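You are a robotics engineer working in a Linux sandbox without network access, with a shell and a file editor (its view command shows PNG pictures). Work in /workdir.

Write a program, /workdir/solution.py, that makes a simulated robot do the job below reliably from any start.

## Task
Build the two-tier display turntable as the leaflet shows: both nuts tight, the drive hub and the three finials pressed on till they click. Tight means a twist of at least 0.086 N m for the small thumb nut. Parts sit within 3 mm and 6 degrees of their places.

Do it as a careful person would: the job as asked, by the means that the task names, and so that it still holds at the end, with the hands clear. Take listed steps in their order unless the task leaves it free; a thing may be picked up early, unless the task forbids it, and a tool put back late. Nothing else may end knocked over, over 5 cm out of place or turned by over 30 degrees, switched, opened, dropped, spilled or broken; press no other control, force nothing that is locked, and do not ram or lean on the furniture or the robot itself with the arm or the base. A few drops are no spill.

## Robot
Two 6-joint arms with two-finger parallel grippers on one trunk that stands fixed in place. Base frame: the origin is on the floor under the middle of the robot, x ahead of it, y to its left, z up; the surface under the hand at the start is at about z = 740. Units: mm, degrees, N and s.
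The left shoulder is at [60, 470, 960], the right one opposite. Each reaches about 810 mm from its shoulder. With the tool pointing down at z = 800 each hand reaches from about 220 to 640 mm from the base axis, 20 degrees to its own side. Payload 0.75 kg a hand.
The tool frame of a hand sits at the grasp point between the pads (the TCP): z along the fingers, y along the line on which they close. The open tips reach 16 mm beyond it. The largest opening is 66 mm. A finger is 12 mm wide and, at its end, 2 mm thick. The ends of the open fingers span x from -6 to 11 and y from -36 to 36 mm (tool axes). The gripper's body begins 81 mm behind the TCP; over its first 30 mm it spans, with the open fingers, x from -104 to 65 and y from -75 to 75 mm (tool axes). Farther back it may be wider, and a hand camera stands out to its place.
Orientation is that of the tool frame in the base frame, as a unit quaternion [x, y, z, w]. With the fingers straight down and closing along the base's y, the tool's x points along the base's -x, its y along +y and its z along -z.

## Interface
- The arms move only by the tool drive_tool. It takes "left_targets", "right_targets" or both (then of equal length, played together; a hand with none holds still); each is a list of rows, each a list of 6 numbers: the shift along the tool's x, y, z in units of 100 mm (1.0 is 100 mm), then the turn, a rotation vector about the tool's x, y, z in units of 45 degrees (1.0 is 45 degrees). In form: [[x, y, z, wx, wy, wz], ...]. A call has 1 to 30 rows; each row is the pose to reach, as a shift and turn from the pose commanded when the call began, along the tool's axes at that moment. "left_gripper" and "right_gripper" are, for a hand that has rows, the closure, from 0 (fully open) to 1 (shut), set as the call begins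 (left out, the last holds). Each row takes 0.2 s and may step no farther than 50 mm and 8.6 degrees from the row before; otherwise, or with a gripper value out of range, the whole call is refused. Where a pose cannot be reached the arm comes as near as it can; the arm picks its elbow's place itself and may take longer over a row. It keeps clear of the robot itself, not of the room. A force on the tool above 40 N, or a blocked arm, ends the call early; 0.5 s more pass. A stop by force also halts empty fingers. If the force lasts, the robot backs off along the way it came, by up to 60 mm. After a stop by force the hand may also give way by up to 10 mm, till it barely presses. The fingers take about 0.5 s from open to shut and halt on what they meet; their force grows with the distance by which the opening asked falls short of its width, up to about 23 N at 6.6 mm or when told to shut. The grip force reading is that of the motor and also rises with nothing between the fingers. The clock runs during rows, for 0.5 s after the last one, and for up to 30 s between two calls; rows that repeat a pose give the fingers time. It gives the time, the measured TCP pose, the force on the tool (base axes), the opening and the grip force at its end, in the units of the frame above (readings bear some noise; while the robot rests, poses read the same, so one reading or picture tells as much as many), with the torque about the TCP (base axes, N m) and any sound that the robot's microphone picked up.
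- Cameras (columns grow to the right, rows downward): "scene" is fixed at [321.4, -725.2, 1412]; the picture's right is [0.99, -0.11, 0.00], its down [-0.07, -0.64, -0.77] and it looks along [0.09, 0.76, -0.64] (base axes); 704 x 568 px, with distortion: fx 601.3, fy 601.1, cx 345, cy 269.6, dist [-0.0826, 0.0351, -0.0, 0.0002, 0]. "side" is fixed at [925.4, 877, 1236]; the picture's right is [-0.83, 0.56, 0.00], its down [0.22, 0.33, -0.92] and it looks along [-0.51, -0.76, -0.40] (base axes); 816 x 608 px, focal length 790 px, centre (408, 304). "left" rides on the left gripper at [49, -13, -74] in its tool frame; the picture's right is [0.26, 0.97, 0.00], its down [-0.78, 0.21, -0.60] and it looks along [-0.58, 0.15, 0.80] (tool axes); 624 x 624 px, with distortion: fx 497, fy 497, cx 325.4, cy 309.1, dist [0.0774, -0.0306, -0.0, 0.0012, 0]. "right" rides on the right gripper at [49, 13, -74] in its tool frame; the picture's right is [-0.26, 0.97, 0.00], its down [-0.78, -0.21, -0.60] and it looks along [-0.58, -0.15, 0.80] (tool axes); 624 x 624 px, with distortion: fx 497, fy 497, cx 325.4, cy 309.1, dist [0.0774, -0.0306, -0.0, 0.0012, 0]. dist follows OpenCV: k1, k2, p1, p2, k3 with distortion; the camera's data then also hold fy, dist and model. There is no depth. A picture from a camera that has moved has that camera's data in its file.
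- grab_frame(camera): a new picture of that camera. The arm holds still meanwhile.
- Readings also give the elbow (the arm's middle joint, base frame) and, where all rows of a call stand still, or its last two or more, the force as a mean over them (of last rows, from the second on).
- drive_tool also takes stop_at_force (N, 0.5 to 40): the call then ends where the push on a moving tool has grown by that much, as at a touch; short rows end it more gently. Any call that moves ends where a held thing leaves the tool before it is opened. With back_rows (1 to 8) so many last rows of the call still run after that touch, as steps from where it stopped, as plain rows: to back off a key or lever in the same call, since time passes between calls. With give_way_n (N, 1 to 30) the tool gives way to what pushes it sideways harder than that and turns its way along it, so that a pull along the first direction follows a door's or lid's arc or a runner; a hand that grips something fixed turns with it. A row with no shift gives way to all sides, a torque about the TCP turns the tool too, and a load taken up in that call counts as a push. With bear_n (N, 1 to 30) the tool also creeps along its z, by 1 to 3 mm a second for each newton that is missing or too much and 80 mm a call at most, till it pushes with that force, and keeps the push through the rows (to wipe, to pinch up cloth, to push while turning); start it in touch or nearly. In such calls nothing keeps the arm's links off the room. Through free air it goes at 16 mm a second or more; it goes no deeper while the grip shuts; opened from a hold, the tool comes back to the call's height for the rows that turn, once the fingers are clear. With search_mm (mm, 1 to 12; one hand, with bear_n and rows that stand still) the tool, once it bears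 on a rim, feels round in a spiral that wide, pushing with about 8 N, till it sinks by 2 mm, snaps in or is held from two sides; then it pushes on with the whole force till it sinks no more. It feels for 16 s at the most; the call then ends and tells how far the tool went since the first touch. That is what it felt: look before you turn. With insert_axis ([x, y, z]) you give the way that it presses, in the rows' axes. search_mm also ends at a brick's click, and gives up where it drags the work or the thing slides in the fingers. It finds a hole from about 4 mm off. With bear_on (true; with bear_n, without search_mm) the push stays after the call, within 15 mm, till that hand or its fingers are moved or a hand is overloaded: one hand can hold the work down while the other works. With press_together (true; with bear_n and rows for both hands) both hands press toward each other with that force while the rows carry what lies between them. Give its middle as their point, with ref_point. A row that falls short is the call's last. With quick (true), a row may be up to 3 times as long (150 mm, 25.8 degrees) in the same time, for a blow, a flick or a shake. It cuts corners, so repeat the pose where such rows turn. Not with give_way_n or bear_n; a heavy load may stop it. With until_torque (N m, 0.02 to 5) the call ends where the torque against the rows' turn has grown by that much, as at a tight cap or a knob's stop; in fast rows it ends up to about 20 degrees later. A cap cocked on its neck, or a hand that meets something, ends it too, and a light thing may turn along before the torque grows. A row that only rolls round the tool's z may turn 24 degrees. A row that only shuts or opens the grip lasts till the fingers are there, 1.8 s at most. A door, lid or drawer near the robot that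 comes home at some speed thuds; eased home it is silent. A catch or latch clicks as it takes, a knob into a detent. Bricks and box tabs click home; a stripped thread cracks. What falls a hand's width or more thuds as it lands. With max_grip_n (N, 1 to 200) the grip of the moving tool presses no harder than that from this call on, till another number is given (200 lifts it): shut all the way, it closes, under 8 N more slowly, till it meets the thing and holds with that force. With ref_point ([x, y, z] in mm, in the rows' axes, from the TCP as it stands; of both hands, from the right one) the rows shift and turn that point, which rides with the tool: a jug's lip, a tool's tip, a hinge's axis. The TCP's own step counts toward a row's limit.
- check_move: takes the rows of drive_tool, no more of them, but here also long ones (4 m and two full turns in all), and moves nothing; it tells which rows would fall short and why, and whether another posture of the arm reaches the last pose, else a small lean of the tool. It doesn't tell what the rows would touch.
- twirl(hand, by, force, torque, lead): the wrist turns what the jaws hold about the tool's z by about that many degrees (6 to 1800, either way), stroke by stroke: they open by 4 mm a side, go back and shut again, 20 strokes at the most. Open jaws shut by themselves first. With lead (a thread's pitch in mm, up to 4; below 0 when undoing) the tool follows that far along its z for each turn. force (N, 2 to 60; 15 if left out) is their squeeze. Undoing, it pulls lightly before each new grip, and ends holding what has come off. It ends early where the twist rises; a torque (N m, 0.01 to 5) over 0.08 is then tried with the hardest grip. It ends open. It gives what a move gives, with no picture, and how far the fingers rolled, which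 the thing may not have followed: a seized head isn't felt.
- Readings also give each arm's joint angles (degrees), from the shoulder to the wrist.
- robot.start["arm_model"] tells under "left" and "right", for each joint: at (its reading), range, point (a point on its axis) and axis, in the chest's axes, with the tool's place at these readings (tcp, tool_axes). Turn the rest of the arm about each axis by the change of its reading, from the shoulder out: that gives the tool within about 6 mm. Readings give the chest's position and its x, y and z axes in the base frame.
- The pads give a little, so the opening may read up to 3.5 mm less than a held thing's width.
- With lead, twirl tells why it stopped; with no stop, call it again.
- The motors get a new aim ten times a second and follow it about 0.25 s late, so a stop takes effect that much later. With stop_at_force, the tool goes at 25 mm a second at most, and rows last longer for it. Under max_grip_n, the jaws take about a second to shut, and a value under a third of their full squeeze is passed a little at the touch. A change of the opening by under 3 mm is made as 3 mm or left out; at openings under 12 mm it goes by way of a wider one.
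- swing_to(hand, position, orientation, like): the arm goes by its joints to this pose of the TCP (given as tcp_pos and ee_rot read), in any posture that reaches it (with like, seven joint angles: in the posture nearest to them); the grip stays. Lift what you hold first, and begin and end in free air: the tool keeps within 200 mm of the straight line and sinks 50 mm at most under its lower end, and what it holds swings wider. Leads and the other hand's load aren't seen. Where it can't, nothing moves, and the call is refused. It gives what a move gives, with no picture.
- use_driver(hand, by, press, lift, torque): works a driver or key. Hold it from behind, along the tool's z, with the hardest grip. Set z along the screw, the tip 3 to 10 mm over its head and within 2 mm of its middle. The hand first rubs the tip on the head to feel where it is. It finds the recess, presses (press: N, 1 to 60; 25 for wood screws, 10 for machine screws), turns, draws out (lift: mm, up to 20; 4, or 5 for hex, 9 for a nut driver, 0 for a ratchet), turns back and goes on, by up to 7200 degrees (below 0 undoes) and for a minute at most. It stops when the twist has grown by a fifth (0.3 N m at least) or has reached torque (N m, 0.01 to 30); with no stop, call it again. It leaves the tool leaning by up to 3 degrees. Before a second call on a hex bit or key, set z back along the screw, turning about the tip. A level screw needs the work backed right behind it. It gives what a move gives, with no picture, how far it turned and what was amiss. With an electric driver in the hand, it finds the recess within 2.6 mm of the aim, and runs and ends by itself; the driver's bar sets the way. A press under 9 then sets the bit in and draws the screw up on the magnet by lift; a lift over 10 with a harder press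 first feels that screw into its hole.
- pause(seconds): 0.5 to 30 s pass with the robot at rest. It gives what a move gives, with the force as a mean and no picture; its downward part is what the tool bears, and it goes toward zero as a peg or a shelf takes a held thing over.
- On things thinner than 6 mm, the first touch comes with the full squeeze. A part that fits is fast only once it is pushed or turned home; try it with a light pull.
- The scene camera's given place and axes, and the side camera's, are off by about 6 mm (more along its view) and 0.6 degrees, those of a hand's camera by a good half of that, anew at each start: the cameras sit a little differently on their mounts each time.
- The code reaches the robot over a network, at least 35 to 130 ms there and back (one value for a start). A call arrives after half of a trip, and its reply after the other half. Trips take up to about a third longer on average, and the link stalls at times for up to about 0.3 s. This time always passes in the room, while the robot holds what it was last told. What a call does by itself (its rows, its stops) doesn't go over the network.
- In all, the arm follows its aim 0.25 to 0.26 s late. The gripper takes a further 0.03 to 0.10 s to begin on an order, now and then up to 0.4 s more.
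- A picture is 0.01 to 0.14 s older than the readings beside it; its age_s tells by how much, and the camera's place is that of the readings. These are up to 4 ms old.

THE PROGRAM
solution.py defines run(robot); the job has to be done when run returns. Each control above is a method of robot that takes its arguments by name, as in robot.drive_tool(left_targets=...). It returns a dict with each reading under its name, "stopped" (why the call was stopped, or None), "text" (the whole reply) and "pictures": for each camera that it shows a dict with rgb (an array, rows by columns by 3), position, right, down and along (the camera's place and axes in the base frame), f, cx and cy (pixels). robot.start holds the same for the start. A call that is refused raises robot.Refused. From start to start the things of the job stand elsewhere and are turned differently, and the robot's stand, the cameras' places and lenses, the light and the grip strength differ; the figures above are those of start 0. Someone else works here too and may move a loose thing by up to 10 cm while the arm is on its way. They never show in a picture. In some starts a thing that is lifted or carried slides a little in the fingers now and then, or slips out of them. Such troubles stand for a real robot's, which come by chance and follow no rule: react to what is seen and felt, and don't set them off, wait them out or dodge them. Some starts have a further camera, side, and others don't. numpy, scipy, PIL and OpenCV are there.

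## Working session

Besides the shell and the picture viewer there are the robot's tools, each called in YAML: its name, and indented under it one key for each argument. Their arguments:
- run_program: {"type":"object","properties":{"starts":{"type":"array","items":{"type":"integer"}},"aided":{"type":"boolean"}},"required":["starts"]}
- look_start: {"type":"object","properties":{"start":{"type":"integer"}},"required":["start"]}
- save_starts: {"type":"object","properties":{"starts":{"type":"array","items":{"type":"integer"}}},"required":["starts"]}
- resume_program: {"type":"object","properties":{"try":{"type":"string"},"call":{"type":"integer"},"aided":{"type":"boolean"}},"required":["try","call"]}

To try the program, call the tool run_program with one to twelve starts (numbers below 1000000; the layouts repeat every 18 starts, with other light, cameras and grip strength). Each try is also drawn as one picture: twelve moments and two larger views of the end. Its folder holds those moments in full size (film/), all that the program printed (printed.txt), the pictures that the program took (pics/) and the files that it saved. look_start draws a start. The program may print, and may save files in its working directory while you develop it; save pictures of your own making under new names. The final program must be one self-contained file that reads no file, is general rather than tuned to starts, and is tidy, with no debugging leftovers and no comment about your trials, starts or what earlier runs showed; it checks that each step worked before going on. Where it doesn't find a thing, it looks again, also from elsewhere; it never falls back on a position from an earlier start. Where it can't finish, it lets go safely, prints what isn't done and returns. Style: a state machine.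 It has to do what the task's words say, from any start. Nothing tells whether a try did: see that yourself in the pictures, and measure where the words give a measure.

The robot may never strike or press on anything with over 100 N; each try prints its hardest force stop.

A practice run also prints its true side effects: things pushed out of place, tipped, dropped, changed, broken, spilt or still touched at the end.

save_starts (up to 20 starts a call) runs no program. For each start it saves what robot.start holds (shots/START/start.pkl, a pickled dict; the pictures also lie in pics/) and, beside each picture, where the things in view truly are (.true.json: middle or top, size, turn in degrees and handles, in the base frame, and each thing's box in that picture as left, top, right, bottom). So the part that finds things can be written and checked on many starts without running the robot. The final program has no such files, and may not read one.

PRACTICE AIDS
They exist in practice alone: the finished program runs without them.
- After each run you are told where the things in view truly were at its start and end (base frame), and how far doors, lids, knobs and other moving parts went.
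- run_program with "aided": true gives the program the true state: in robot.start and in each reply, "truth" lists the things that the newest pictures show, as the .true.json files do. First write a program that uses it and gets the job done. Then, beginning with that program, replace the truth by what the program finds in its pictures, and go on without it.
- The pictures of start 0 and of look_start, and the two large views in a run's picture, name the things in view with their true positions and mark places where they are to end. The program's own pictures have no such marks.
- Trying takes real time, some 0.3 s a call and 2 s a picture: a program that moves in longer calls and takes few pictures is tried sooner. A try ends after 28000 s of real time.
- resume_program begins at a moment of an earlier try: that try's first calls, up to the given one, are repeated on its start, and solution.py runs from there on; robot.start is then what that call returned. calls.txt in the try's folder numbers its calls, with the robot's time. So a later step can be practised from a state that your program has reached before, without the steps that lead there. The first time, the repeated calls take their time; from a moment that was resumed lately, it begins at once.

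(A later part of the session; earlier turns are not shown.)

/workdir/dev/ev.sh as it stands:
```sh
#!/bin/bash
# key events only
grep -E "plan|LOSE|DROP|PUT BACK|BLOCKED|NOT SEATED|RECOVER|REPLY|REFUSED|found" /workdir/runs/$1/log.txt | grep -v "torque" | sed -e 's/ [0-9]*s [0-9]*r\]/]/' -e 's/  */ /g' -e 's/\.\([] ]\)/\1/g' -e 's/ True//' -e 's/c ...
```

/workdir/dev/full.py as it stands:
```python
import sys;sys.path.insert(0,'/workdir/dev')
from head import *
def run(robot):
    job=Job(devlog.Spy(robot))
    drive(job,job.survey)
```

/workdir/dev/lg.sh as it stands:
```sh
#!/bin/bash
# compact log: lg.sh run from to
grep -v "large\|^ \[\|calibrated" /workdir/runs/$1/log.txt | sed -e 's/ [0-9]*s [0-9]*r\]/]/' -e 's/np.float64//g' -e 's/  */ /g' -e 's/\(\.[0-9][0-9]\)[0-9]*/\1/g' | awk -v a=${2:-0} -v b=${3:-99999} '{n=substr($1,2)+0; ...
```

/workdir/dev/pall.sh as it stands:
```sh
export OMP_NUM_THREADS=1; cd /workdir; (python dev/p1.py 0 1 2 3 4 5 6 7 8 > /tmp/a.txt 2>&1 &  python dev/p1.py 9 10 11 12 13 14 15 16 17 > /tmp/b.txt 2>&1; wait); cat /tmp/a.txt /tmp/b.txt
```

```bash
cd /workdir && ls && wc -l src/* && cat dev/full.py && cat dev/build.py && cat dev/pall.sh && cat dev/ev.sh dev/lg.sh
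```

```text
bak
dev
final.py
pics
runs
shots
solution.py
src
start0
      6 src/HEAD.txt
      0 src/__pycache__
    109 src/a_geom.py
    150 src/b_shape.py
    268 src/c_view.py
    282 src/d_parts.py
     72 src/devlog.py
     73 src/e_chain.py
    261 src/f_arm.py
    183 src/g_world.py
    190 src/h_find.py
    178 src/i_spot.py
    283 src/j_scene.py
    218 src/k_plan.py
    101 src/l_work.py
    427 src/m_job.py
   2801 totalwc: src/__pycache__: Is a directory
```

```bash
cd /workdir && cat src/m_job.py
```

```text
from l_work import *  # dev

# ---------------------------------------------------------------------------
# The job, as a state machine
# ---------------------------------------------------------------------------

PATIENCE = 24
SNUG, TIGHT, PITCH = 0.055, 0.092, 0.7
NUT_GRIP = np.array([0.8, 0.0, 13.5])
# For pressing a part: the height of a point on its axis, how far from that the finger tips stay, and their opening.
PRESSES = {HUB: (14.64, 0.0, 0), FINIAL: (10.0, 8.45, 6)}
# Parts that can be knocked out of their slots until another kind of part covers them.
COVERS = {MOTOR: NUT, HUB: PLATTER, BRACKET: PLATTER, ROLLER: PLATTER, PILLAR: TIER, TIER: FINIAL, FINIAL: None}


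class Job(Workplace):
    """Each state is a method that returns the next state, or None at the end."""

    def __init__(self, robot):
        super().__init__(robot)
        self.views, self.doubted, self.move, self.thing, self.hint = [], [], None, None, None
        self.planner = Planner(self.scene, self.arms)
        self.progress, self.fruitless, self.searched, self.unsure = 0, 0, False, False

    def survey(self):
        """Looks over the table, and finds where each camera sits from the fingers."""
        for arm in self.arms:
            self.park(arm)
        for arm in self.arms:
            views = list(self.sweep_table(arm))
            mounts = sorted((fit_fingers(arm, view) for view in views), key=lambda found: -found[1])
            change = np.median([to_twist(mount @ inv(arm.listed_mount)) for mount, _ in mounts[:5]], axis=0)
            arm.mount = arm.finger_mount = to_pose(change) @ arm.listed_mount
            self.views += [arm.register(view) for view in views]
        return self.calibrate

    def calibrate(self):
        """Finds the errors of the arms from views of the base and the upper tier."""
        sightings = []
        for kind in (BASE, TIER):
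            view, fit = find_large(self.views, kind)
            sightings.append((view, Thing(kind, fit.pose), fit))
        base, tier = landmarks = [thing for _, thing, _ in sightings]
        for arm in self.arms[::-1]:
            self.views += self.circle_landmarks(arm, landmarks)
        for reach in (90, 12):
            sightings = sight_landmarks(self.views, landmarks, reach)
            for arm in self.arms:
                arm.balance = mat_balance([sighting for sighting in sightings if sighting[0].arm is arm])
            adjust(self.arms, landmarks, sightings)
            for view in self.views:
                view.arm.register(view)
        base.slot = Slot(BASE, None, base.pose, 0)
        self.scene.things, self.scene.ground = [base, tier], Ground(base.pose)
        return self.take_stock

    def take_stock(self):
        self.scene.scan(self.views, self.views, True)
        self.views = []
        return self.choose

    def choose(self):
        """Takes up the first step of the leaflet that is not done."""
        checkpoint(self)  # dev
        progress = sum(bool(thing.slot) + thing.fast for thing in self.scene.things)
        self.fruitless = 0 if progress > self.progress else self.fruitless + 1
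        self.move, self.progress = None, max(progress, self.progress)
        if not self.fruitless:
            self.scene.failures.clear()
        if self.fruitless > PATIENCE:
            return self.finish
        if any([arm.has_heard('pop') for arm in self.arms]):
            self.unsure = True
            for thing in self.scene.placed(FINIAL if self.scene.placed(PLATTER) else HUB):
                thing.fast = False
        if self.unsure:
            return self.inspect
        if self.doubted:
            return self.check
        self.thing = next((thing for thing in self.scene.things if thing.vague), None)
        if self.thing:
            return self.examine
        if self.scene.missing() and not self.searched:
            return self.search
        for kind, *_ in STEPS:
            if kind in self.skip: continue  # dev
            self.thing = next((thing for thing in self.scene.placed(kind) if not thing.fast), None)
            if self.thing:
                return self.screw if kind is NUT else self.press
            slots, loose = self.scene.open_slots(kind), self.scene.loose(kind)
            if slots and not loose:
                self.fruitless += PATIENCE // 2
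                return self.search
            if slots:
                self.move = self.planner.look_ahead(kind) or self.planner.advance(loose, slots)
                if self.move is None:
                    log('NO PLAN', kind.name)  # dev
                    self.fruitless += PATIENCE // 4
                    self.thing = loose[self.fruitless % len(loose)]
                    return self.examine
                return self.preview if kind in (HUB, PLATTER, TIER) and self.move.slot.final else self.approach
        return self.finish
    skip = ()  # dev

    def lose(self, thing):
        """Takes a part as missing, to be looked for near where it last was."""
        log('LOSE', thing.kind.name, thing.centre.round())  # dev
        self.scene.forget(thing)
        self.doubted = [other for other in self.doubted if other in self.scene.things]
        self.hint, self.searched = thing.centre, False

    def search(self):
        """Looks for the missing parts."""
        for series in self.search_rounds(self.hint):
            views = []
            for view in series:
                views.append(view)
                self.scene.scan([view], views, False)
                if not self.scene.missing():
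                    break
            if self.scene.missing() and views:
                self.scene.scan(views, views, True)
            if not self.scene.missing():
                break
        self.hint, self.searched = None, True
        return self.choose

    def examine(self):
        """Looks closely, from several sides, at a part that lies oddly, showed faintly, or could not be taken."""
        thing, self.thing.vague = self.thing, False
        views = list(self.views_of(thing, False))
        if thing.kind in (PLATTER, TIER):
            seen = any([self.scene.relocate(view, thing) for view in views])
        else:
            seen = self.scene.study(views, thing)
        if not seen:
            self.scene.phantoms.append(thing.centre)
            self.lose(thing)
        return self.choose

    def preview(self):
        """Looks at a slot from where the hand will be, as the part in the hand will hide it."""
        move, parent = self.move, self.move.slot.parent
        goal = best_goal(move.arm, move, inv(move.grasp.pose), self.scene.heights(move.thing))
        if goal is not None:
            self.travel(move.arm, shift(z=move.slot.entry + 20) @ goal @ move.grasp.pose, FULL_OPENING)
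            view = move.arm.look()
            self.scene.anchor(view, parent)
            if parent.kind is not PLATTER:
                self.scene.verify(view, parent)
        return self.approach

    def approach(self):
        """Hovers over the part and comes down to it, looking whether it still lies as planned."""
        move, arm, thing = self.move, self.move.arm, self.move.thing
        opening = widest_opening(self.scene.heights(thing), move.tool, move.grasp.width)
        self.travel(arm, move.tool @ shift(z=-HOVER), opening)
        along = move.tool[:3, 2]
        above = min(apply(move.tool, TIP) @ along - (apply(thing.pose, thing.kind.shape.corners) @ along).min() + 5, 24)
        for stops in ((HOVER - 10, above), ()):
            expected = thing.pose
            seen = self.scene.relocate(arm.look(), thing)
            distance, angle = thing.kind.miss(thing.pose, expected)
            if not seen:
                self.scene.phantoms.append(thing.centre)
                self.scene.failures.append((arm, move.tool))
                self.lose(thing)
            if not seen or distance > 5 or angle > 8:
                arm.step(move.tool @ shift(z=-HOVER))
                return self.choose
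            move.tool, move.origin.offset = thing.pose @ inv(expected) @ move.tool, thing.pose
            if stops or distance > 1.2:
                arm.approach(move.tool, TIP, along, stops or (above,), 1.2)
        return self.grip

    def grip(self):
        """Shuts the fingers on the part and draws it out of where it lies."""
        move, arm, thing = self.move, self.move.arm, self.move.thing
        along = move.tool[:3, 2]
        if arm.creep(move.tool, TIP, along, 8) > 2.5:
            return self.drop_grasp
        log('grip at', np.round(arm.error(move.tool, TIP, along), 2))  # dev
        arm.jaws(0)
        log('gripped', arm.width, move.grasp.width)  # dev
        move.held = shift(y=-apply(inv(arm.pose) @ move.tool, TIP)[1]) @ inv(arm.pose) @ thing.pose
        if not move.holding:
            return self.drop_grasp
        arm.payload = thing.kind.mass
        if thing.kind in SEATS and arm.creep(shift(z=14) @ arm.pose, move.point, UP, 3.5, 7.5) > 4:
            return self.drop_grasp
        arm.shift_by(25 * UP)
        return self.carry

    def drop_grasp(self):
        """Gives up a grasp that does not work, leaving the part where it lies."""
        log('DROP GRASP')  # dev
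        self.scene.failures.append((self.move.arm, self.move.tool))
        self.move.thing.vague = True
        return self.withdraw

    def withdraw(self):
        """Opens the fingers and draws them back."""
        arm, move = self.active, self.move
        arm.payload = 0.0
        if move:
            move.held = None
            arm.relax()
            arm.jaws(widest_opening(self.scene.heights(move.thing), arm.pose, move.grasp.width))
        arm.shift_by(-arm.pose[:3, 2] * HOVER)
        return self.choose

    def carry(self):
        """Takes the held part to above its slot, or back where it came from if it won't go there."""
        move, arm, thing = self.move, self.move.arm, self.move.thing
        heights = self.scene.heights(thing)
        move.goal = best_goal(arm, move, move.held, heights) if move.tries < 4 else None
        if move.goal is None and move.slot is not move.origin:
            log('PUT BACK', move.tries)  # dev
            move.slot, move.tries = move.origin, 0
            self.scene.failures.append((arm, move.tool))
            return self.carry
        if move.goal is None:
            thing.pose = shift(*(move.slot.pose - arm.pose @ move.held)[:2, 3]) @ arm.pose @ move.held
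            move.goal = shift(z=self.scene.floor - thing.bottom) @ thing.pose
            move.slot.offset = move.goal
        self.travel(arm, shift(z=move.slot.entry + 16) @ move.target, carried=move)
        return self.aim

    def aim(self):
        """Looks at the held part and its slot, and lines them up."""
        move, arm, thing = self.move, self.move.arm, self.move.thing
        for stops in ((11, 5), (2,)):
            view, expected = arm.look(), move.held
            fit = fit_held(view, thing.kind, view.tool @ expected)
            if not move.holding:
                return self.recover
            if fit.score > 0.3:
                move.held = inv(view.tool) @ thing.kind.nearest(fit.pose, view.tool @ expected)
            log('held', round(fit.score, 2), to_twist(move.held @ inv(expected)))  # dev
            thing.pose = view.tool @ move.held
            if self.scene.anchor(view, move.slot.parent, thing) is False and move.slot.final and not self.scene.failures:
                move.tries, self.unsure = 4, True
                return self.carry
            move.goal = thing.kind.nearest(move.slot.pose, move.goal)
            if thing.kind.miss(move.held, expected)[1] > 6:
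                move.tries += 0.5
                return self.carry
            tolerance = 0.7 if stops == (2,) and move.slot.entry else 2.5
            arm.approach(self.dithered(), move.point, -UP, move.slot.entry + np.array(stops), tolerance)
        return self.insert

    def dithered(self):
        """The target of the move; after the second try, a little to one side of it."""
        return shift(*polar(0.9 * (self.move.tries >= 2), 100 * self.fruitless + 180 * self.move.tries)) @ self.move.target

    def insert(self):
        """Lowers the part into its slot, and lifts it again where it is held up."""
        move, arm, kind = self.move, self.move.arm, self.move.thing.kind
        rest = 4.5 * (kind is NUT and move.slot.final)
        left = arm.creep(shift(z=rest - 0.8) @ self.dithered(), move.point, -UP, 3.5, 2.5 + 5 * move.slot.final) - 0.8 + rest
        log('inserted', np.round(arm.error(move.target, move.point, -UP), 2))  # dev
        entered = left < move.slot.entry - 3
        if entered and kind in PRESSES:
            move.thing.fast = arm.press(move.target, move.point, 2.5)
            return self.release
        if left < move.slot.leeway or not move.slot.entry or move.tries >= (2 if entered else 5):
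            return self.release
        log('BLOCKED', round(left, 1))  # dev
        show(arm.look(), [(kind.shape, arm.pose @ move.held)], 'blocked')  # dev
        move.tries += 1
        arm.creep(shift(z=move.slot.entry + 2) @ move.target, move.point, UP, 4, 7.5)
        arm.step(shift(z=move.slot.entry + 16) @ move.target)
        return self.aim if move.tries < 4 else self.carry

    def release(self):
        """Lets go of the part."""
        move, thing = self.move, self.move.thing
        thing.pose = move.arm.pose @ move.held
        if move.slot.final:
            thing.slot, thing.pose = move.slot, shift(*(move.slot.pose - thing.pose)[:2, 3]) @ thing.pose
            self.doubted.append(thing)
            self.unsure |= thing.kind in (ROLLER, PILLAR, FINIAL) and not self.scene.open_slots(thing.kind)
        self.withdraw()
        return self.check if move.slot.final else self.choose

    def check(self):
        """Looks closely whether a part is in its slot. One that stands proud of it counts as loose again."""
        thing, seen = self.doubted[-1], None
        large = thing.kind in (PLATTER, TIER)
        for view in self.views_of(thing, self.move and not large):
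            self.scene.anchor(view, thing.slot.parent, thing)
            expected = thing.pose
            if self.scene.gauge(view, thing, thing.slot) or large and self.scene.relocate(view, thing):
                if self.scene.seat(thing, thing.slot):
                    self.doubted.pop()
                    return self.choose
                seen, thing.pose = thing.pose, expected
        log('NOT SEATED', seen is not None)  # dev
        if seen is None or thing.kind in STANDS_PROUD or self.scene.bears(thing):
            self.unsure = True
            self.lose(thing)
        else:
            thing.pose, thing.slot, thing.fast = seen, None, False
            self.doubted = [other for other in self.doubted if other.slot]
        return self.choose

    def inspect(self):
        """Looks over the build from several sides: it may have been pushed, or parts knocked out of it."""
        scene, self.unsure = self.scene, False
        roots = scene.placed(BASE) + scene.placed(PLATTER)
        unseen = [thing for kind, cover in COVERS.items() if not scene.placed(cover) for thing in scene.placed(kind)]
        for view in self.look_around(np.mean([thing.centre for thing in unseen + roots], axis=0), 230, 3):
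            if all([scene.anchor(view, root) for root in roots]):
                unseen = [thing for thing in unseen if not scene.verify(view, thing)]
                if not unseen:
                    break
        self.doubted += [thing for thing in unseen if thing not in self.doubted]
        return self.choose

    def views_of(self, thing, from_here):
        if from_here:
            yield self.active.look()
        yield from self.look_around(thing.centre, 130 + 1.2 * thing.kind.shape.radius, 3)

    def screw(self):
        """Runs a nut down its stud, stroke by stroke, until it is seated and withstands the twist."""
        nut, snug, proofs = self.thing, False, 0
        arm, tool = stance(self.arms, nut.centre, NUT_GRIP, [-150], 24, self.scene.heights(nut))
        self.travel(arm, tool @ shift(z=-HOVER), 26)
        for stroke in range(18):
            height = max(nut.pose[2, 3] - nut.slot.pose[2, 3], 0)
            if stroke % 3 == 0 and not self.scene.anchor(arm.look(), nut.slot.parent, nut):
                self.unsure = True
                break
            nut.pose = shift(z=height) @ nut.slot.pose
            tool = shift(*(nut.centre - apply(tool, NUT_GRIP))) @ tool
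            if not stroke:
                arm.approach(tool, NUT_GRIP, tool[:3, 2], (HOVER - 10, 14), 1.2)
            arm.settle(tool, NUT_GRIP, 1.0)
            arm.jaws(0)
            if arm.width < 10:
                self.lose(nut)
                break
            start = arm.q[5]
            snug, proven = (arm.twist(28, TIGHT),) * 2 if snug else (arm.twist(300, SNUG), False)
            proofs = proofs + 1 if proven else 0
            nut.pose = shift(z=-PITCH * abs(arm.q[5] - start) / 360) @ nut.pose
            log('stroke', stroke, round(height, 2), snug, proofs, arm.width, round(abs(arm.q[5] - start)), arm.reply[arm.side + '_grip_force'])  # dev
            arm.jaws(24)
            if proofs == 2:
                return self.check_nut
            arm.roll(-150)
        return self.withdraw

    def check_nut(self):
        """Looks whether a nut that withstands the twist is down on the motor's ear."""
        nut, heights = self.thing, []
        self.withdraw()
        for view in self.views_of(nut, True):
            self.scene.anchor(view, nut.slot.parent, nut)
            if self.scene.gauge(view, nut, nut.slot):
                heights.append(nut.pose[2, 3] - nut.slot.pose[2, 3])
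            if heights and min(heights) < 1.5:
                nut.pose, nut.fast = nut.slot.pose, True
                break
        return self.choose

    def press(self):
        """Presses a part home with the finger tips. One that is down and does not yield is home already."""
        thing = self.thing
        height, reach, opening = PRESSES[thing.kind]
        tip = TIP + reach * UP
        arm, tool = stance(self.arms, apply(thing.pose, height * UP), tip, [-90, 90], opening, self.scene.heights(thing))
        self.travel(arm, shift(z=30) @ tool, opening)
        view = arm.look()
        self.scene.anchor(view, thing.slot.parent, thing)
        if not self.scene.verify(view, thing):
            self.doubted.append(thing)
            return self.choose
        tool = shift(*(apply(thing.pose, height * UP) - apply(tool, tip))) @ tool
        arm.approach(tool, tip, -UP, (20, 9, 3), 0.7)
        arm.creep(shift(z=-1.5) @ tool, tip, -UP, 3)
        down = (thing.pose - thing.slot.pose)[2, 3] < 0.8 and self.fruitless > 0
        thing.fast = arm.press(tool, tip, 5) or down
        arm.relax()
        arm.shift_by(30 * UP)
        self.doubted.append(thing)
        return self.choose

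    def recover(self):
        """Goes on after a move was cut short or a part was lost."""
        arm, move = self.active, self.move
        log('RECOVER')  # dev
        self.fruitless, self.unsure = self.fruitless + 1, True
        arm.relax()
        if move is None or move.held is None:
            return self.drop_grasp if move else self.withdraw
        arm.jaws(0)
        move.thing.pose = arm.pose @ move.held
        if not move.holding:
            self.lose(move.thing)
            return self.withdraw
        if norm((move.thing.pose - move.origin.pose)[:3, 3]) < 8 or move.slot is move.origin and move.tries >= 2:
            return self.drop_grasp
        move.tries += 1
        arm.shift_by(15 * UP)
        return self.carry

    def finish(self):
        """Parks the arms and tells what is not done."""
        if self.active:
            self.park(self.active)
        for kind, *_ in STEPS:
            left = kind.count - sum(thing.fast for thing in self.scene.all(kind))
            if left:
                print(f'Not done: {left} of {kind.count} {kind.name} parts are not in place and fast.')
        return None


def run(robot):
    job = Job(robot)
    state = job.survey
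    while state:
        try:
            state = state()
        except Stopped:
            state = job.recover
```

```bash
cd /workdir && cat dev/full.py; echo ------; cat dev/build.py; echo ------; cat dev/pall.sh; echo -----; cat dev/ev.sh dev/lg.sh; echo ----; cat src/HEAD.txt; cat src/devlog.py; cat dev/ed.py
```

```text
import sys;sys.path.insert(0,'/workdir/dev')
from head import *
def run(robot):
    job=Job(devlog.Spy(robot))
    drive(job,job.survey)
------
"""build.py [out]: concatenates src/ without the dev lines and checks the result"""
import glob,re,sys,ast,builtins,collections
out=sys.argv[1] if len(sys.argv)>1 else '/workdir/final.py'
text=open('/workdir/src/HEAD.txt').read()
for f in sorted(glob.glob('/workdir/src/[a-z]_*.py')):
    lines=[l for l in open(f).read().splitlines() if not l.rstrip().endswith('# dev')]
    text+='\n'+'\n'.join(lines).strip('\n')+'\n\n'
text=re.sub(r'\n{4,}','\n\n\n',text).rstrip('\n')+'\n'
open(out,'w').write(text)
tree=ast.parse(text)
for i,l in enumerate(text.splitlines(),1):
    if len(l)>120: print('LONG',i,len(l),l.strip()[:60])
names=collections.Counter()
for n in ast.walk(tree):
    if isinstance(n,ast.Name) and isinstance(n.ctx,ast.Load): names[n.id]+=1
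    if isinstance(n,ast.Attribute) and isinstance(n.ctx,ast.Load): names[n.attr]+=1
stored=set()
for n in ast.walk(tree):
    if isinstance(n,(ast.FunctionDef,ast.ClassDef)): stored.add(n.name)
    elif isinstance(n,ast.Name) and isinstance(n.ctx,ast.Store): stored.add(n.id)
    elif isinstance(n,ast.Attribute) and isinstance(n.ctx,ast.Store): stored.add(n.attr)
    elif isinstance(n,ast.alias): stored.add((n.asname or n.name).split('.')[0])
    elif isinstance(n,ast.arg): stored.add(n.arg)
    elif isinstance(n,ast.ExceptHandler) and n.name: stored.add(n.name)
print('unused:',sorted(s for s in stored if not names[s] and s not in('_','run','__init__')))
print('undefined:',sorted({n.id for n in ast.walk(tree) if isinstance(n,ast.Name) and isinstance(n.ctx,ast.Load)}-stored-set(dir(builtins))))
print(len(text.splitlines()),'lines')
------
export OMP_NUM_THREADS=1; cd /workdir; (python dev/p1.py 0 1 2 3 4 5 6 7 8 > /tmp/a.txt 2>&1 &  python dev/p1.py 9 10 11 12 13 14 15 16 17 > /tmp/b.txt 2>&1; wait); cat /tmp/a.txt /tmp/b.txt
-----
#!/bin/bash
# key events only
grep -E "plan|LOSE|DROP|PUT BACK|BLOCKED|NOT SEATED|RECOVER|REPLY|REFUSED|found" /workdir/runs/$1/log.txt | grep -v "torque" | sed -e 's/ [0-9]*s [0-9]*r\]/]/' -e 's/  */ /g' -e 's/\.\([] ]\)/\1/g' -e 's/ True//' -e 's/costs //' | awk -v a=${2:-64} -v b=${3:-99999} '{n=substr($1,2)+0; if(n>=a&&n<=b)print}' | cut -c1-${W:-110}
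#!/bin/bash
# compact log: lg.sh run from to
grep -v "large\|^ \[\|calibrated" /workdir/runs/$1/log.txt | sed -e 's/ [0-9]*s [0-9]*r\]/]/' -e 's/np.float64//g' -e 's/  */ /g' -e 's/\(\.[0-9][0-9]\)[0-9]*/\1/g' | awk -v a=${2:-0} -v b=${3:-99999} '{n=substr($1,2)+0; if(n>=a&&n<=b)print}' | cut -c1-${W:-150} | awk '/ (step|creep|again|press) /{sub(/^\[[0-9]*\]/,""); printf "%s;",$0; p=1; next} {if(p)print ""; p=0; print}'
----
"""Builds the two-tier display turntable in the order of its leaflet.

The hand cameras find each part by fitting a model of its shape to the picture, and the same fits calibrate the arms.
A planner picks the arm and the grasp for each part, and a state machine (Job, at the end of this file) picks, places,
screws and presses, checks every step by sight, touch or sound, and makes good what went wrong.
"""
import pickle,os,time
import numpy as np
np.set_printoptions(suppress=True,linewidth=200,precision=2)
S=dict(robot=None,n=0,loud=True,calls=0,t0=time.time(),now=0)
def log(*a):
    line=' '.join(str(x) for x in a)
    if S['robot'] is None:
        if S['loud']: print(line)
        return
    with open('log.txt','a') as f: f.write(f"[{S['calls']} {S['now']:.0f}s {time.time()-S['t0']:.0f}r] {line}\n")
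def keep(view,picture):
    if S['robot'] is None: return
    os.makedirs('views',exist_ok=True)
    import cv2
    p={k:v for k,v in picture.items() if k!='rgb'};p['jpg']=cv2.imencode('.jpg',picture['rgb'][:,:,::-1],[1,97,cv2.IMWRITE_JPEG_SAMPLING_FACTOR,cv2.IMWRITE_JPEG_SAMPLING_FACTOR_444])[1]
    a=view.arm;view.number=S['calls']
    pickle.dump(dict(picture=p,side=a.side,width=a.width,offsets=a.offsets,mount=a.mount,drift=a.drift,footing=a.footing,balance=view.balance),open(f"views/{S['calls']:04d}.pkl",'wb'))
STD=('stops so far','t:','left_','right_','chest ','left joints','right joints')
def trace(arm):
    if S['robot'] is None: return
    r=arm.reply
    with open('trace.txt','a') as f: f.write(f"[{S['calls']} {r['t']:.1f}] {arm.side[0]} p{arm.pose[:3,3].round(1)} q{arm.q.round(2)} lag{(arm.q-arm.aim).round(2)} w{arm.width} F{r[arm.side+'_contact_force']} T{r[arm.side+'_wrist_torque']}\n")
class Spy:
    def __init__(s,robot,calls=0):
        s.r=robot;s.start=robot.start;s.Refused=robot.Refused;S['robot']=s;S['calls']=calls;S['t0']=time.time()
    def __getattr__(s,name):
        if name.startswith('__'): raise AttributeError(name)
        f=getattr(s.r,name)
        def g(**k):
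            try: o=f(**k)
            except s.Refused as e:
                log('REFUSED',name,str(e)[:300]);raise
            S['calls']+=1;S['now']=o.get('t',S['now'])
            extra=[l for l in o['text'].splitlines() if not l.startswith(STD)] if name!='grab_frame' else []
            if extra or o.get('stopped'): log('REPLY',name,o.get('stopped'),extra)
            return o
        return g
    def __reduce__(s): return (type(None),())
def checkpoint(job):
    if S['robot'] is None: return
    os.makedirs('ck',exist_ok=True)
    import io
    from d_parts import Kind
    from c_view import View
    class P(pickle.Pickler):
        def persistent_id(s,o):
            if isinstance(o,Kind): return 'kind:'+o.name
            if isinstance(o,View): return 'view'
            if isinstance(o,Spy): return 'robot'
    with open(f"ck/{S['calls']:04d}.pkl",'wb') as f: P(f).dump(job)
def restore(path,robot=None):
    import d_parts
    class U(pickle.Unpickler):
        def persistent_load(s,p):
            return getattr(d_parts,p[5:].upper()) if p.startswith('kind:') else robot if p=='robot' else None
    return U(open(path,'rb')).load()

def show(view,bodies,label,half=45):
    if S['robot'] is None: return
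    import cv2
    from a_geom import apply
    os.makedirs('dbg',exist_ok=True)
    im=(255*(np.clip(view.rgb,0,255)/255)**0.75).astype(np.uint8)[:,:,::-1].copy()
    for k,(s,p) in enumerate(bodies):
        e=view.edges(s,p,[b for b in bodies if b[1] is not p])
        for u in view.project(apply(p,e.points)): cv2.circle(im,(int(u[0]*16),int(u[1]*16)),14,[(0,0,255),(0,255,0),(255,0,255),(255,255,0)][min(k,3)],-1,cv2.LINE_AA,4)
    t=f"{S['calls']} {label}"
    cv2.putText(im,t,(3,18),0,0.6,(0,0,0),4);cv2.putText(im,t,(3,18),0,0.6,(0,255,255),1)
    cv2.imwrite(f"dbg/{S['calls']:04d}_{label.split()[0]}.jpg",im)
def dump(name,view,*a):
    if S['robot'] is None: return
    with open('dumps.pkl','ab') as f: pickle.dump((name,view.number,*a),f)
def sub(path,a,b,n=1):
    path='/workdir/src/'+path;s=open(path).read(); assert s.count(a)==n,(path,a,s.count(a)); open(path,'w').write(s.replace(a,b))
def between(path,a,b,new):
    path='/workdir/src/'+path;s=open(path).read(); i=s.index(a); j=s.index(b,i) if b else len(s); open(path,'w').write(s[:i]+new+s[j:])
```

```bash
cd /workdir && cat src/j_scene.py src/l_work.py
```

```text
from i_spot import *  # dev

# ---------------------------------------------------------------------------
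# What is known of the table
# ---------------------------------------------------------------------------

PARTS = (MOTOR, NUT, HUB, BRACKET, ROLLER, PLATTER, PILLAR, TIER, FINIAL)


class Scene:
    """The things that were found, those that were lost from the build, false sightings, and grasps that failed."""

    def __init__(self):
        self.ground, self.things, self.lost, self.phantoms, self.failures = Ground(), [], [], [], []

    @property
    def floor(self):
        return self.ground.floor

    def all(self, kind):
        return [thing for thing in self.things if thing.kind is kind]

    def missing(self):
        return [kind for kind in PARTS if len(self.all(kind)) < kind.count]

    def loose(self, *kinds):
        return [thing for thing in self.things if thing.kind in kinds and thing.slot is None]

    def placed(self, kind):
        return [thing for thing in self.all(kind) if thing.slot]

    def bears(self, thing):
        return any(other.slot and other.slot.parent is thing for other in self.things)

    def open_slots(self, kind):
        filled = [thing.slot for thing in self.things]
        return [slot for thing in self.things if thing.slot for slot in thing.slots
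                if slot.kind is kind and slot not in filled]

    def empty_seats(self, kind, without=None):
        """The slots of the empty fixtures for a kind of part."""
        seat, inside, _ = SEATS.get(kind, (None,) * 3)
        return [Slot(kind, fixture, inside, 13, False) for fixture in self.all(seat)
                if not self.taken(kind, fixture.pose @ inside, without)]

    def fixture_of(self, thing):
        """The fixture in which a part is laid out, or None."""
        return next((slot.parent for slot in self.empty_seats(thing.kind, thing)
                     if np.less(thing.kind.miss(thing.pose, slot.pose), (3, 8)).all()), None)

    def move(self, thing, pose):
        """Gives a thing a new pose; what sits on it goes along."""
        for other in self.things:
            if other.slot and other.slot.parent is thing:
                self.move(other, pose @ inv(thing.pose) @ other.pose)
        thing.pose = pose

    def heights(self, *without):
        """The map of heights without some things. Lost parts stay in it until they are found."""
        self.lost = [thing for thing in self.lost if thing.kind in self.missing()]
        return Heights([thing for thing in self.things + self.lost if thing not in without], self.ground, *without[:1])

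    def ahead(self, kind):
        """This scene with the build as it will stand when a kind of part has its turn."""
        future = copy(self)
        future.things = list(self.things)
        for earlier in PARTS[:PARTS.index(kind)]:
            for slot in future.open_slots(earlier):
                future.things.append(Thing(earlier, slot.pose))
                future.things[-1].slot = slot
        return future

    def around(self, view, point, radius, without=()):
        """The bodies that may hide something near a point, or lie close behind it."""
        ray = unit(point - view.pose[:3, 3])
        return [thing.body for thing in self.things if thing not in without
                and norm(np.cross(thing.centre - point, ray)) < thing.kind.shape.radius + radius]

    def level_at(self, view, uv):
        """The level of the surface on which a small part lies that shows at these pixels."""
        for kind, top, radius in ((TIER, 4.9, 66), (PLATTER, 5, 90), (BASE, 0, 95)):
            for thing in self.all(kind):
                spot = apply(inv(thing.pose), view.on_level(uv, thing.pose[2, 3] + top + 8))[:2]
                if np.linalg.norm(spot, np.inf if kind is BASE else 2) < radius:
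                    return apply(thing.pose, [*spot, top])[2]
        return self.floor - MAT * (self.ground.inset(view.on_level(uv, self.floor + 4)) < 0)

    def add(self, kind, pose, vague=False):
        if kind in SEATED:
            kind = SEATED[kind]
            seat, inside, _ = SEATS[kind]
            if not any(norm(thing.pose[:2, 3] - pose[:2, 3]) < 10 for thing in self.all(seat)):
                self.things.append(Thing(seat, pose))
            pose = pose @ inside
        self.things.append(Thing(kind, pose))
        self.things[-1].vague = vague
        log('found', kind.name, 'VAGUE' * vague, self.things[-1].centre.round(), to_twist(pose)[3:].round())  # dev

    def forget(self, thing):
        self.lost += [other for other in self.things if other.rests_on(thing) and other.slot]
        self.things = [other for other in self.things if not other.rests_on(thing)]

    def scan(self, fresh, views, lenient):
        """Looks for the missing parts in the fresh ones of some views; if lenient, faint sightings count too."""
        for kind in self.missing():
            for slot in self.open_slots(kind) + self.empty_seats(kind):
                fit = confirm(views, kind, slot.pose, self.around(views[-1], slot.pose[:3, 3], 50))
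                if fit.score > kind.faint + 0.12 and kind in self.missing() and not self.taken(kind, fit.pose):
                    self.add(kind, fit.pose)
                    if slot.final:
                        self.seat(self.things[-1], slot)
        for kind in (PLATTER, TIER):
            for level in [self.floor + 10] + [slot.pose[2, 3] for slot in self.open_slots(kind)]:
                sighting = find_large(fresh, kind, level) if kind in self.missing() else None
                if sighting and self.ground.covers(sighting[1].pose[:3, 3]):
                    self.add(kind, sighting[1].pose)
        faint = []
        for colour, view in product(PATCH_AREAS, fresh):
            faint += self.scan_view(view, views, colour) if self.wanted(colour) else []
        for _, kind, pose in sorted(faint, key=lambda option: -option[0]) if lenient else ():
            refuted = sum(norm(spot[:2] - apply(pose, kind.shape.centre)[:2]) < 12 for spot in self.phantoms) > 1
            if SEATED.get(kind, kind) in self.missing() and not self.taken(kind, pose) and not refuted:
                self.add(kind, pose, True)

    def wanted(self, colour):
        return [kind for kind in SMALL_KINDS if kind.colour == colour and SEATED.get(kind, kind) in self.missing()]

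    def coloured(self, colour):
        alike = {'grey', 'steel'} if colour in ('grey', 'steel') else {colour}
        return [thing.body for thing in self.things if alike.intersection(thing.kind.shape.colours)]

    def scan_view(self, view, views, colour):
        """Adds the parts of a colour that show well in a view, and tells those that show faintly."""
        faint = []
        for uv in patches(view, colour, self.floor + 30, view.uncovered(self.coloured(colour), 3)):
            level, options = self.level_at(view, uv), []
            others = self.around(view, view.on_level(uv, level + 15), 50)
            on_mat = level == self.floor and self.ground.inset(view.on_level(uv, level + 10)) > 10
            for kind in [kind for kind in SMALL_KINDS if kind.colour == colour]:
                for number, fit in enumerate(identify(view, kind, lambda z: view.on_level(uv, level + z), others)):
                    if fit.score > 0.2 and not self.taken(kind, fit.pose) and self.ground.covers(fit.pose[:3, 3]):
                        fit = confirm(views, kind, fit.pose, others, 0.7 if on_mat else 10)
                        usual = number == 0 and kind not in SEATS
                        options.append((fit.rank * (1 if usual else 0.8), kind, fit, usual))
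            if not options:
                continue
            _, kind, fit, usual = max(options, key=lambda option: option[0])
            if fit.score > 0.2: log('  patch', view.number, [(k.name, round(float(f.score), 2), round(float(r), 2)) for r, k, f, _ in options], fit.pose[:3, 3].round())  # dev
            if fit.score > 0.5 and kind in self.wanted(colour):
                self.add(kind, fit.pose, not (usual and on_mat))
            elif fit.score > 0.26:
                faint.append((fit.score, kind, fit.pose))
        return faint

    def study(self, views, thing):
        """Works out anew, from close views, which small part a thing is and how it lies; tells whether one shows."""
        self.things.remove(thing)
        colour, options = thing.kind.colour, []
        others = [other.body for other in self.things
                  if norm(other.centre - thing.centre) < other.kind.shape.radius + 90]
        point = triangulate(views, colour, apply(thing.pose, thing.kind.shape.painted), self.coloured(colour))
        guesses = [(kind, fit.pose) for kind, view in product(self.wanted(colour), views)
                   for fit in identify(view, kind, lambda z: point, others)]
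        guesses.append((thing.kind, thing.pose))
        for kind, pose in guesses + [(kind, pose @ PILLAR_UPENDED) for kind, pose in guesses if kind is PILLAR]:
            for tilt, weight in ((0.7, 1), (15, 0.85)):
                fit = confirm(views, kind, confirm(views, kind, pose, others, tilt).pose, others, reach=0)
                if fit.score > kind.faint and not self.taken(kind, fit.pose):
                    options.append((fit.rank * weight * (0.8 if kind in SEATS else 1), kind, fit.pose))
        log('study', thing.kind.name, thing.centre.round(), point.round(), [(k.name, round(float(r), 2), round(angle_between(p[:3, 2], UP))) for r, k, p in sorted(options, key=lambda o: -o[0])[:6]])  # dev
        if options:
            self.add(*max(options, key=lambda option: option[0])[1:])
            for view in views: show(view, [self.things[-1].body] + others, f'study{view.number}')  # dev
        return bool(options)

    def relocate(self, view, thing):
        """Refines the pose of a loose part from a close view; tells whether it shows there."""
        fixture = self.fixture_of(thing)
        _, inside, kind = SEATS[thing.kind] if fixture else (None, np.eye(4), thing.kind)
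        pose, others = (fixture or thing).pose, self.around(view, thing.centre, kind.shape.radius + 8, [thing, fixture])
        if kind in (PLATTER, TIER):
            fit = fit_large(view, kind, pose, 30, others)
        else:
            for seen in (view, view.shrunk(1.6 / view.scale_at(thing.centre))):
                fits = [refine(seen, kind, pose, reach, others, 8 if kind is MOTOR else 1.5) for reach in (0, 2, 7)]
                fit = max(fits, key=lambda fit: fit.score)
                if fit.score > kind.faint:
                    break
        show(view, [(kind.shape, fit.pose)] + others, f'relocate {kind.name} {fit.score:.2f}')  # dev
        log('relocate', kind.name, round(fit.score, 2), fit.count, to_twist(inv(pose) @ kind.nearest(fit.pose, pose)))  # dev
        if fit.score < kind.faint:
            return False
        thing.pose = thing.kind.nearest(fit.pose @ inside, thing.pose)
        if fixture:
            fixture.pose = fit.pose
        return True

    def stack(self, root, without):
        """A thing with all that is on it as one shape, and the bodies that may hide it."""
        members = [thing for thing in self.things if thing.rests_on(root) and thing is not without]
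        others = [thing.body for thing in self.things
                  if thing not in members and (thing.slot or thing is without or thing.kind in (PLATTER, TIER))]
        return Group([(thing.kind.shape, inv(root.pose) @ thing.pose) for thing in members]), others

    def anchor(self, view, root, without=None):
        """Refines the pose of the platter or the base under a thing, with all that is on it.

        Tells whether it shows where it should; None if too little of it is in view.
        """
        while root and root.slot and root.kind not in (BASE, PLATTER):
            root = root.slot.parent
        if root is None:
            return None
        group, others = self.stack(root, without)
        small = view.shrunk(2.2 / view.scale_at((without or root).centre))
        prior = root.slot.pose @ flattened(inv(root.slot.pose) @ root.pose) if root.slot else root.pose
        best = fit_near(small, group, prior, 1.0 if root.slot else 0.2, others)
        if root.kind is PLATTER:
            riders, fixed = self.stack(root, without if without and not without.slot else None)
            yaw = best_yaw(view, riders, best.pose, fixed)
            if yaw:
                self.move(root, best.pose @ rz(yaw))
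                best = fit_near(small, group, root.pose, 1.0, self.stack(root, without)[1])
        elif best.score < 0.45:
            best = max(best, find_moved(small, group, prior, others), key=lambda fit: fit.score)
        show(view, [(group, best.pose)] + others, f'anchor {best.score:.2f}')  # dev
        log('anchor', root.kind.name, round(best.score, 2), best.count, to_twist(inv(prior) @ best.pose))  # dev
        if best.score < 0.4 or best.count < 40:
            return None if best.count < 40 else False
        if root.kind is BASE and norm((best.pose - root.pose)[:2, 3]) > 3:
            change = flattened(best.pose) @ inv(flattened(root.pose))
            for thing in self.things:
                if not thing.slot and thing is not without:
                    thing.pose = change @ thing.pose
            self.ground = Ground(change @ self.ground.base)
        self.move(root, best.pose)
        return True

    def gauge(self, view, thing, slot):
        """Measures a part that should stand in a slot, or straight above it; tells whether it shows there."""
        kind, others = thing.kind, self.around(view, thing.centre, thing.kind.shape.radius + 8, [thing])
        seat = kind.nearest(slot.pose, thing.pose)
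        if kind in (HUB, PLATTER, TIER):
            seat = seat @ rz(heading((inv(seat) @ thing.pose)[:, 0]))
        small = view.shrunk((2.2 if kind in (PLATTER, TIER) else 3.5) / view.scale_at(thing.centre))
        heights = {0, *(max(round((thing.pose - seat)[2, 3] + change), 0) for change in (-2, 0, 2))}
        fits = [small.fit(kind.shape, start, doubt(start, [0.5, 0.5, 8, 1.5, 1.5, 3]), (3, 2, 1.3), others)
                for start in [shift(z=z) @ seat for z in heights] + [seat @ PILLAR_UPENDED] * (kind is PILLAR)]
        if kind is PILLAR: log('  ends', [round(fit.score, 2) for fit in fits])  # dev
        fit = max(fits, key=lambda fit: fit.score + 0.02 * fit.pose[:3, 2] @ seat[:3, 2])
        score = fit.score * overlap(view, kind, fit.pose, others)**0.7
        show(view, [(kind.shape, fit.pose)] + others, f'gauge {kind.name} {score:.2f}')  # dev
        log('gauge', kind.name, round(score, 2), fit.count, (fit.pose - seat)[:3, 3], to_twist(inv(kind.nearest(slot.pose, fit.pose)) @ fit.pose)[3:])  # dev
        if score > kind.faint:
            thing.pose = fit.pose
        return score > kind.faint

    def seat(self, thing, slot):
        """Takes a part as placed if it sits in a slot; tells whether it does."""
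        kind = thing.kind
        offset = inv(slot.pose) @ kind.nearest(thing.pose, slot.pose)
        aside, height = norm((thing.pose - slot.pose)[:2, 3]), (slot.pose @ offset - slot.pose)[2, 3]
        lean = angle_between(offset[:3, 2], UP)
        turned = kind not in (HUB, PLATTER) and abs(heading(offset[:, 0])) > 5
        if aside > 2.5 or height > slot.leeway or lean > 1 + 80 / kind.shape.radius or turned:
            return False
        thing.slot, thing.fast = slot, thing.fast or kind not in STANDS_PROUD
        thing.pose = shift(z=0 if thing.fast else max(height, 0)) @ slot.pose @ flattened(offset)
        return True

    def verify(self, view, thing):
        """Whether a view shows a part sitting in its slot."""
        before = thing.pose
        if self.gauge(view, thing, thing.slot) and self.seat(thing, thing.slot):
            return True
        thing.pose = before
        return False

    def taken(self, kind, pose, without=None):
        """Whether a known part already stands there."""
        centre = apply(pose, kind.shape.centre)
        return any(thing.kind in PARTS and thing.kind.shape.clearance(apply(inv(thing.pose), [centre]))[0] < 3
                   for thing in self.things if thing is not without)
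from k_plan import *  # dev

# ---------------------------------------------------------------------------
# Moves that the states share
# ---------------------------------------------------------------------------


class Workplace:
    """The two arms and the table. One arm works while the other one is parked."""

    def __init__(self, robot):
        self.arms = [Arm(robot, 'left'), Arm(robot, 'right')]
        self.scene, self.active = Scene(), None

    def travel(self, arm, pose, opening=None, carried=None):
        if self.active not in (None, arm):
            self.park(self.active)
        self.active = arm
        if arm.aim is arm.q:
            arm.relax()
        load = carried and apply(carried.held, carried.thing.kind.skin)
        heights = self.scene.heights(carried and carried.thing)
        arm.sweep(route(arm, pose, heights, max(arm.width, opening or 0), load), opening, 0.7 if carried else 1.0)

    def park(self, arm):
        self.active = arm
        self.travel(arm, shift(330, -470 * arm.sign, 1010) @ TOOL_DOWN, FULL_OPENING)
        self.active = None

    def look_at(self, arm, target, distance, wanted_slant=25):
        """A view of a point from about that far, or None where the arm can't get one."""
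        heights = self.scene.heights()
        for reach in (distance, 1.2 * distance, 1.5 * distance, 0.8 * distance):
            poses = viewpoints(arm, target, reach, heights)
            if len(poses):
                effort = np.abs(arm.joints(poses) - arm.q).max(1)
                cost = np.abs(slant(arm, poses) - wanted_slant) + 0.15 * effort
                self.travel(arm, poses[cost.argmin()], FULL_OPENING)
                return arm.look()
        return None

    def nearer_arm(self, point):
        return min(self.arms, key=lambda arm: norm(point - arm.shoulder) - 60 * (arm is self.active))

    def sweep_table(self, arm):
        """First views of an arm's half of the table, from high up."""
        for x, y in ((380, 590), (590, 590), (590, 350), (380, 350), (380, 110), (590, 110)):
            view = self.look_at(arm, np.array([x, -y * arm.sign, TABLE_TOP]), 350)
            if view:
                yield view

    def sweep_area(self, arm, columns, rows, distance):
        """Views of a grid of points on an arm's side of the work area."""
        low, high = WORK_AREA + [[0.3 * distance], [-0.3 * distance]]
        for k, y in enumerate(np.linspace(low[1], high[1], rows)):
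            for x in np.linspace(low[0], high[0], columns)[::(-1)**k]:
                point = apply(self.scene.ground.base, [x, y, -PLATE])
                view = self.look_at(arm, point, distance) if point[1] * arm.sign < 0 else None
                if view:
                    yield view

    def look_around(self, point, distance, count):
        """Views of a point from different sides."""
        arm, heights, sides = self.nearer_arm(point), self.scene.heights(), []
        for reach in (distance, 1.3 * distance, 1.7 * distance):
            poses = viewpoints(arm, point, reach, heights)
            while len(poses) > 5 and len(sides) < count:
                axes = poses[:, :3, :3] @ arm.mount[:3, 2]
                cost = np.abs(slant(arm, poses) - 33) + 0.1 * np.abs(arm.joints(poses) - arm.q).max(1)
                best = (cost + sum(np.maximum(250 * (axes @ side) - 170, 0) for side in sides)).argmin()
                sides.append(axes[best])
                self.travel(arm, poses[best], FULL_OPENING)
                yield arm.look()

    def search_rounds(self, hint):
        """Series of views in which to look for missing parts: near a point first, then all over the table."""
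        if hint is not None:
            ring = [self.scene.ground.within(hint + [*polar(85, angle), 0], 40) for angle in range(45, 360, 90)]
            yield self.look_around(self.scene.ground.within(hint, 40) + 10 * UP, 230, 3)
            yield (view for point in ring for view in self.look_around(point, 250, 1))
        for columns, rows, distance in ((2, 5, 320), (3, 6, 250)):
            for arm in sorted(self.arms, key=lambda arm: arm is not self.active):
                yield self.sweep_area(arm, columns, rows, distance)

    def circle_landmarks(self, arm, landmarks):
        """Views of some landmarks from postures that differ as much as can be."""
        heights = self.scene.heights()
        options = [(pose, thing, far) for thing in landmarks for far in (190, 250, 320, 400)
                   for pose in viewpoints(arm, thing.centre, far, heights) if slant(arm, pose) < 58]
        joints = arm.joints(np.array([pose for pose, _, _ in options]))
        worth = np.array([(1 if thing.kind is BASE else 0.6) * 250 / max(far, 250) for _, thing, far in options])
        worth *= (0.5 + 0.5 * ramp(joints[:, 2], 35, 55)) * (np.abs(joints[:, 5]) < 120)
        chosen = [int(worth.argmax())]
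        while len(chosen) < 8:
            apart = np.linalg.norm((joints[:, None] - joints[chosen]) * [3, 2, 1, 2, 1, 1], axis=2)
            chosen.append(int((apart.min(1) * worth).argmax()))
        while chosen:
            k = min(chosen, key=lambda k: np.abs(joints[k] - arm.q).max())
            chosen.remove(k)
            self.travel(arm, options[k][0], FULL_OPENING)
            yield arm.look()
```

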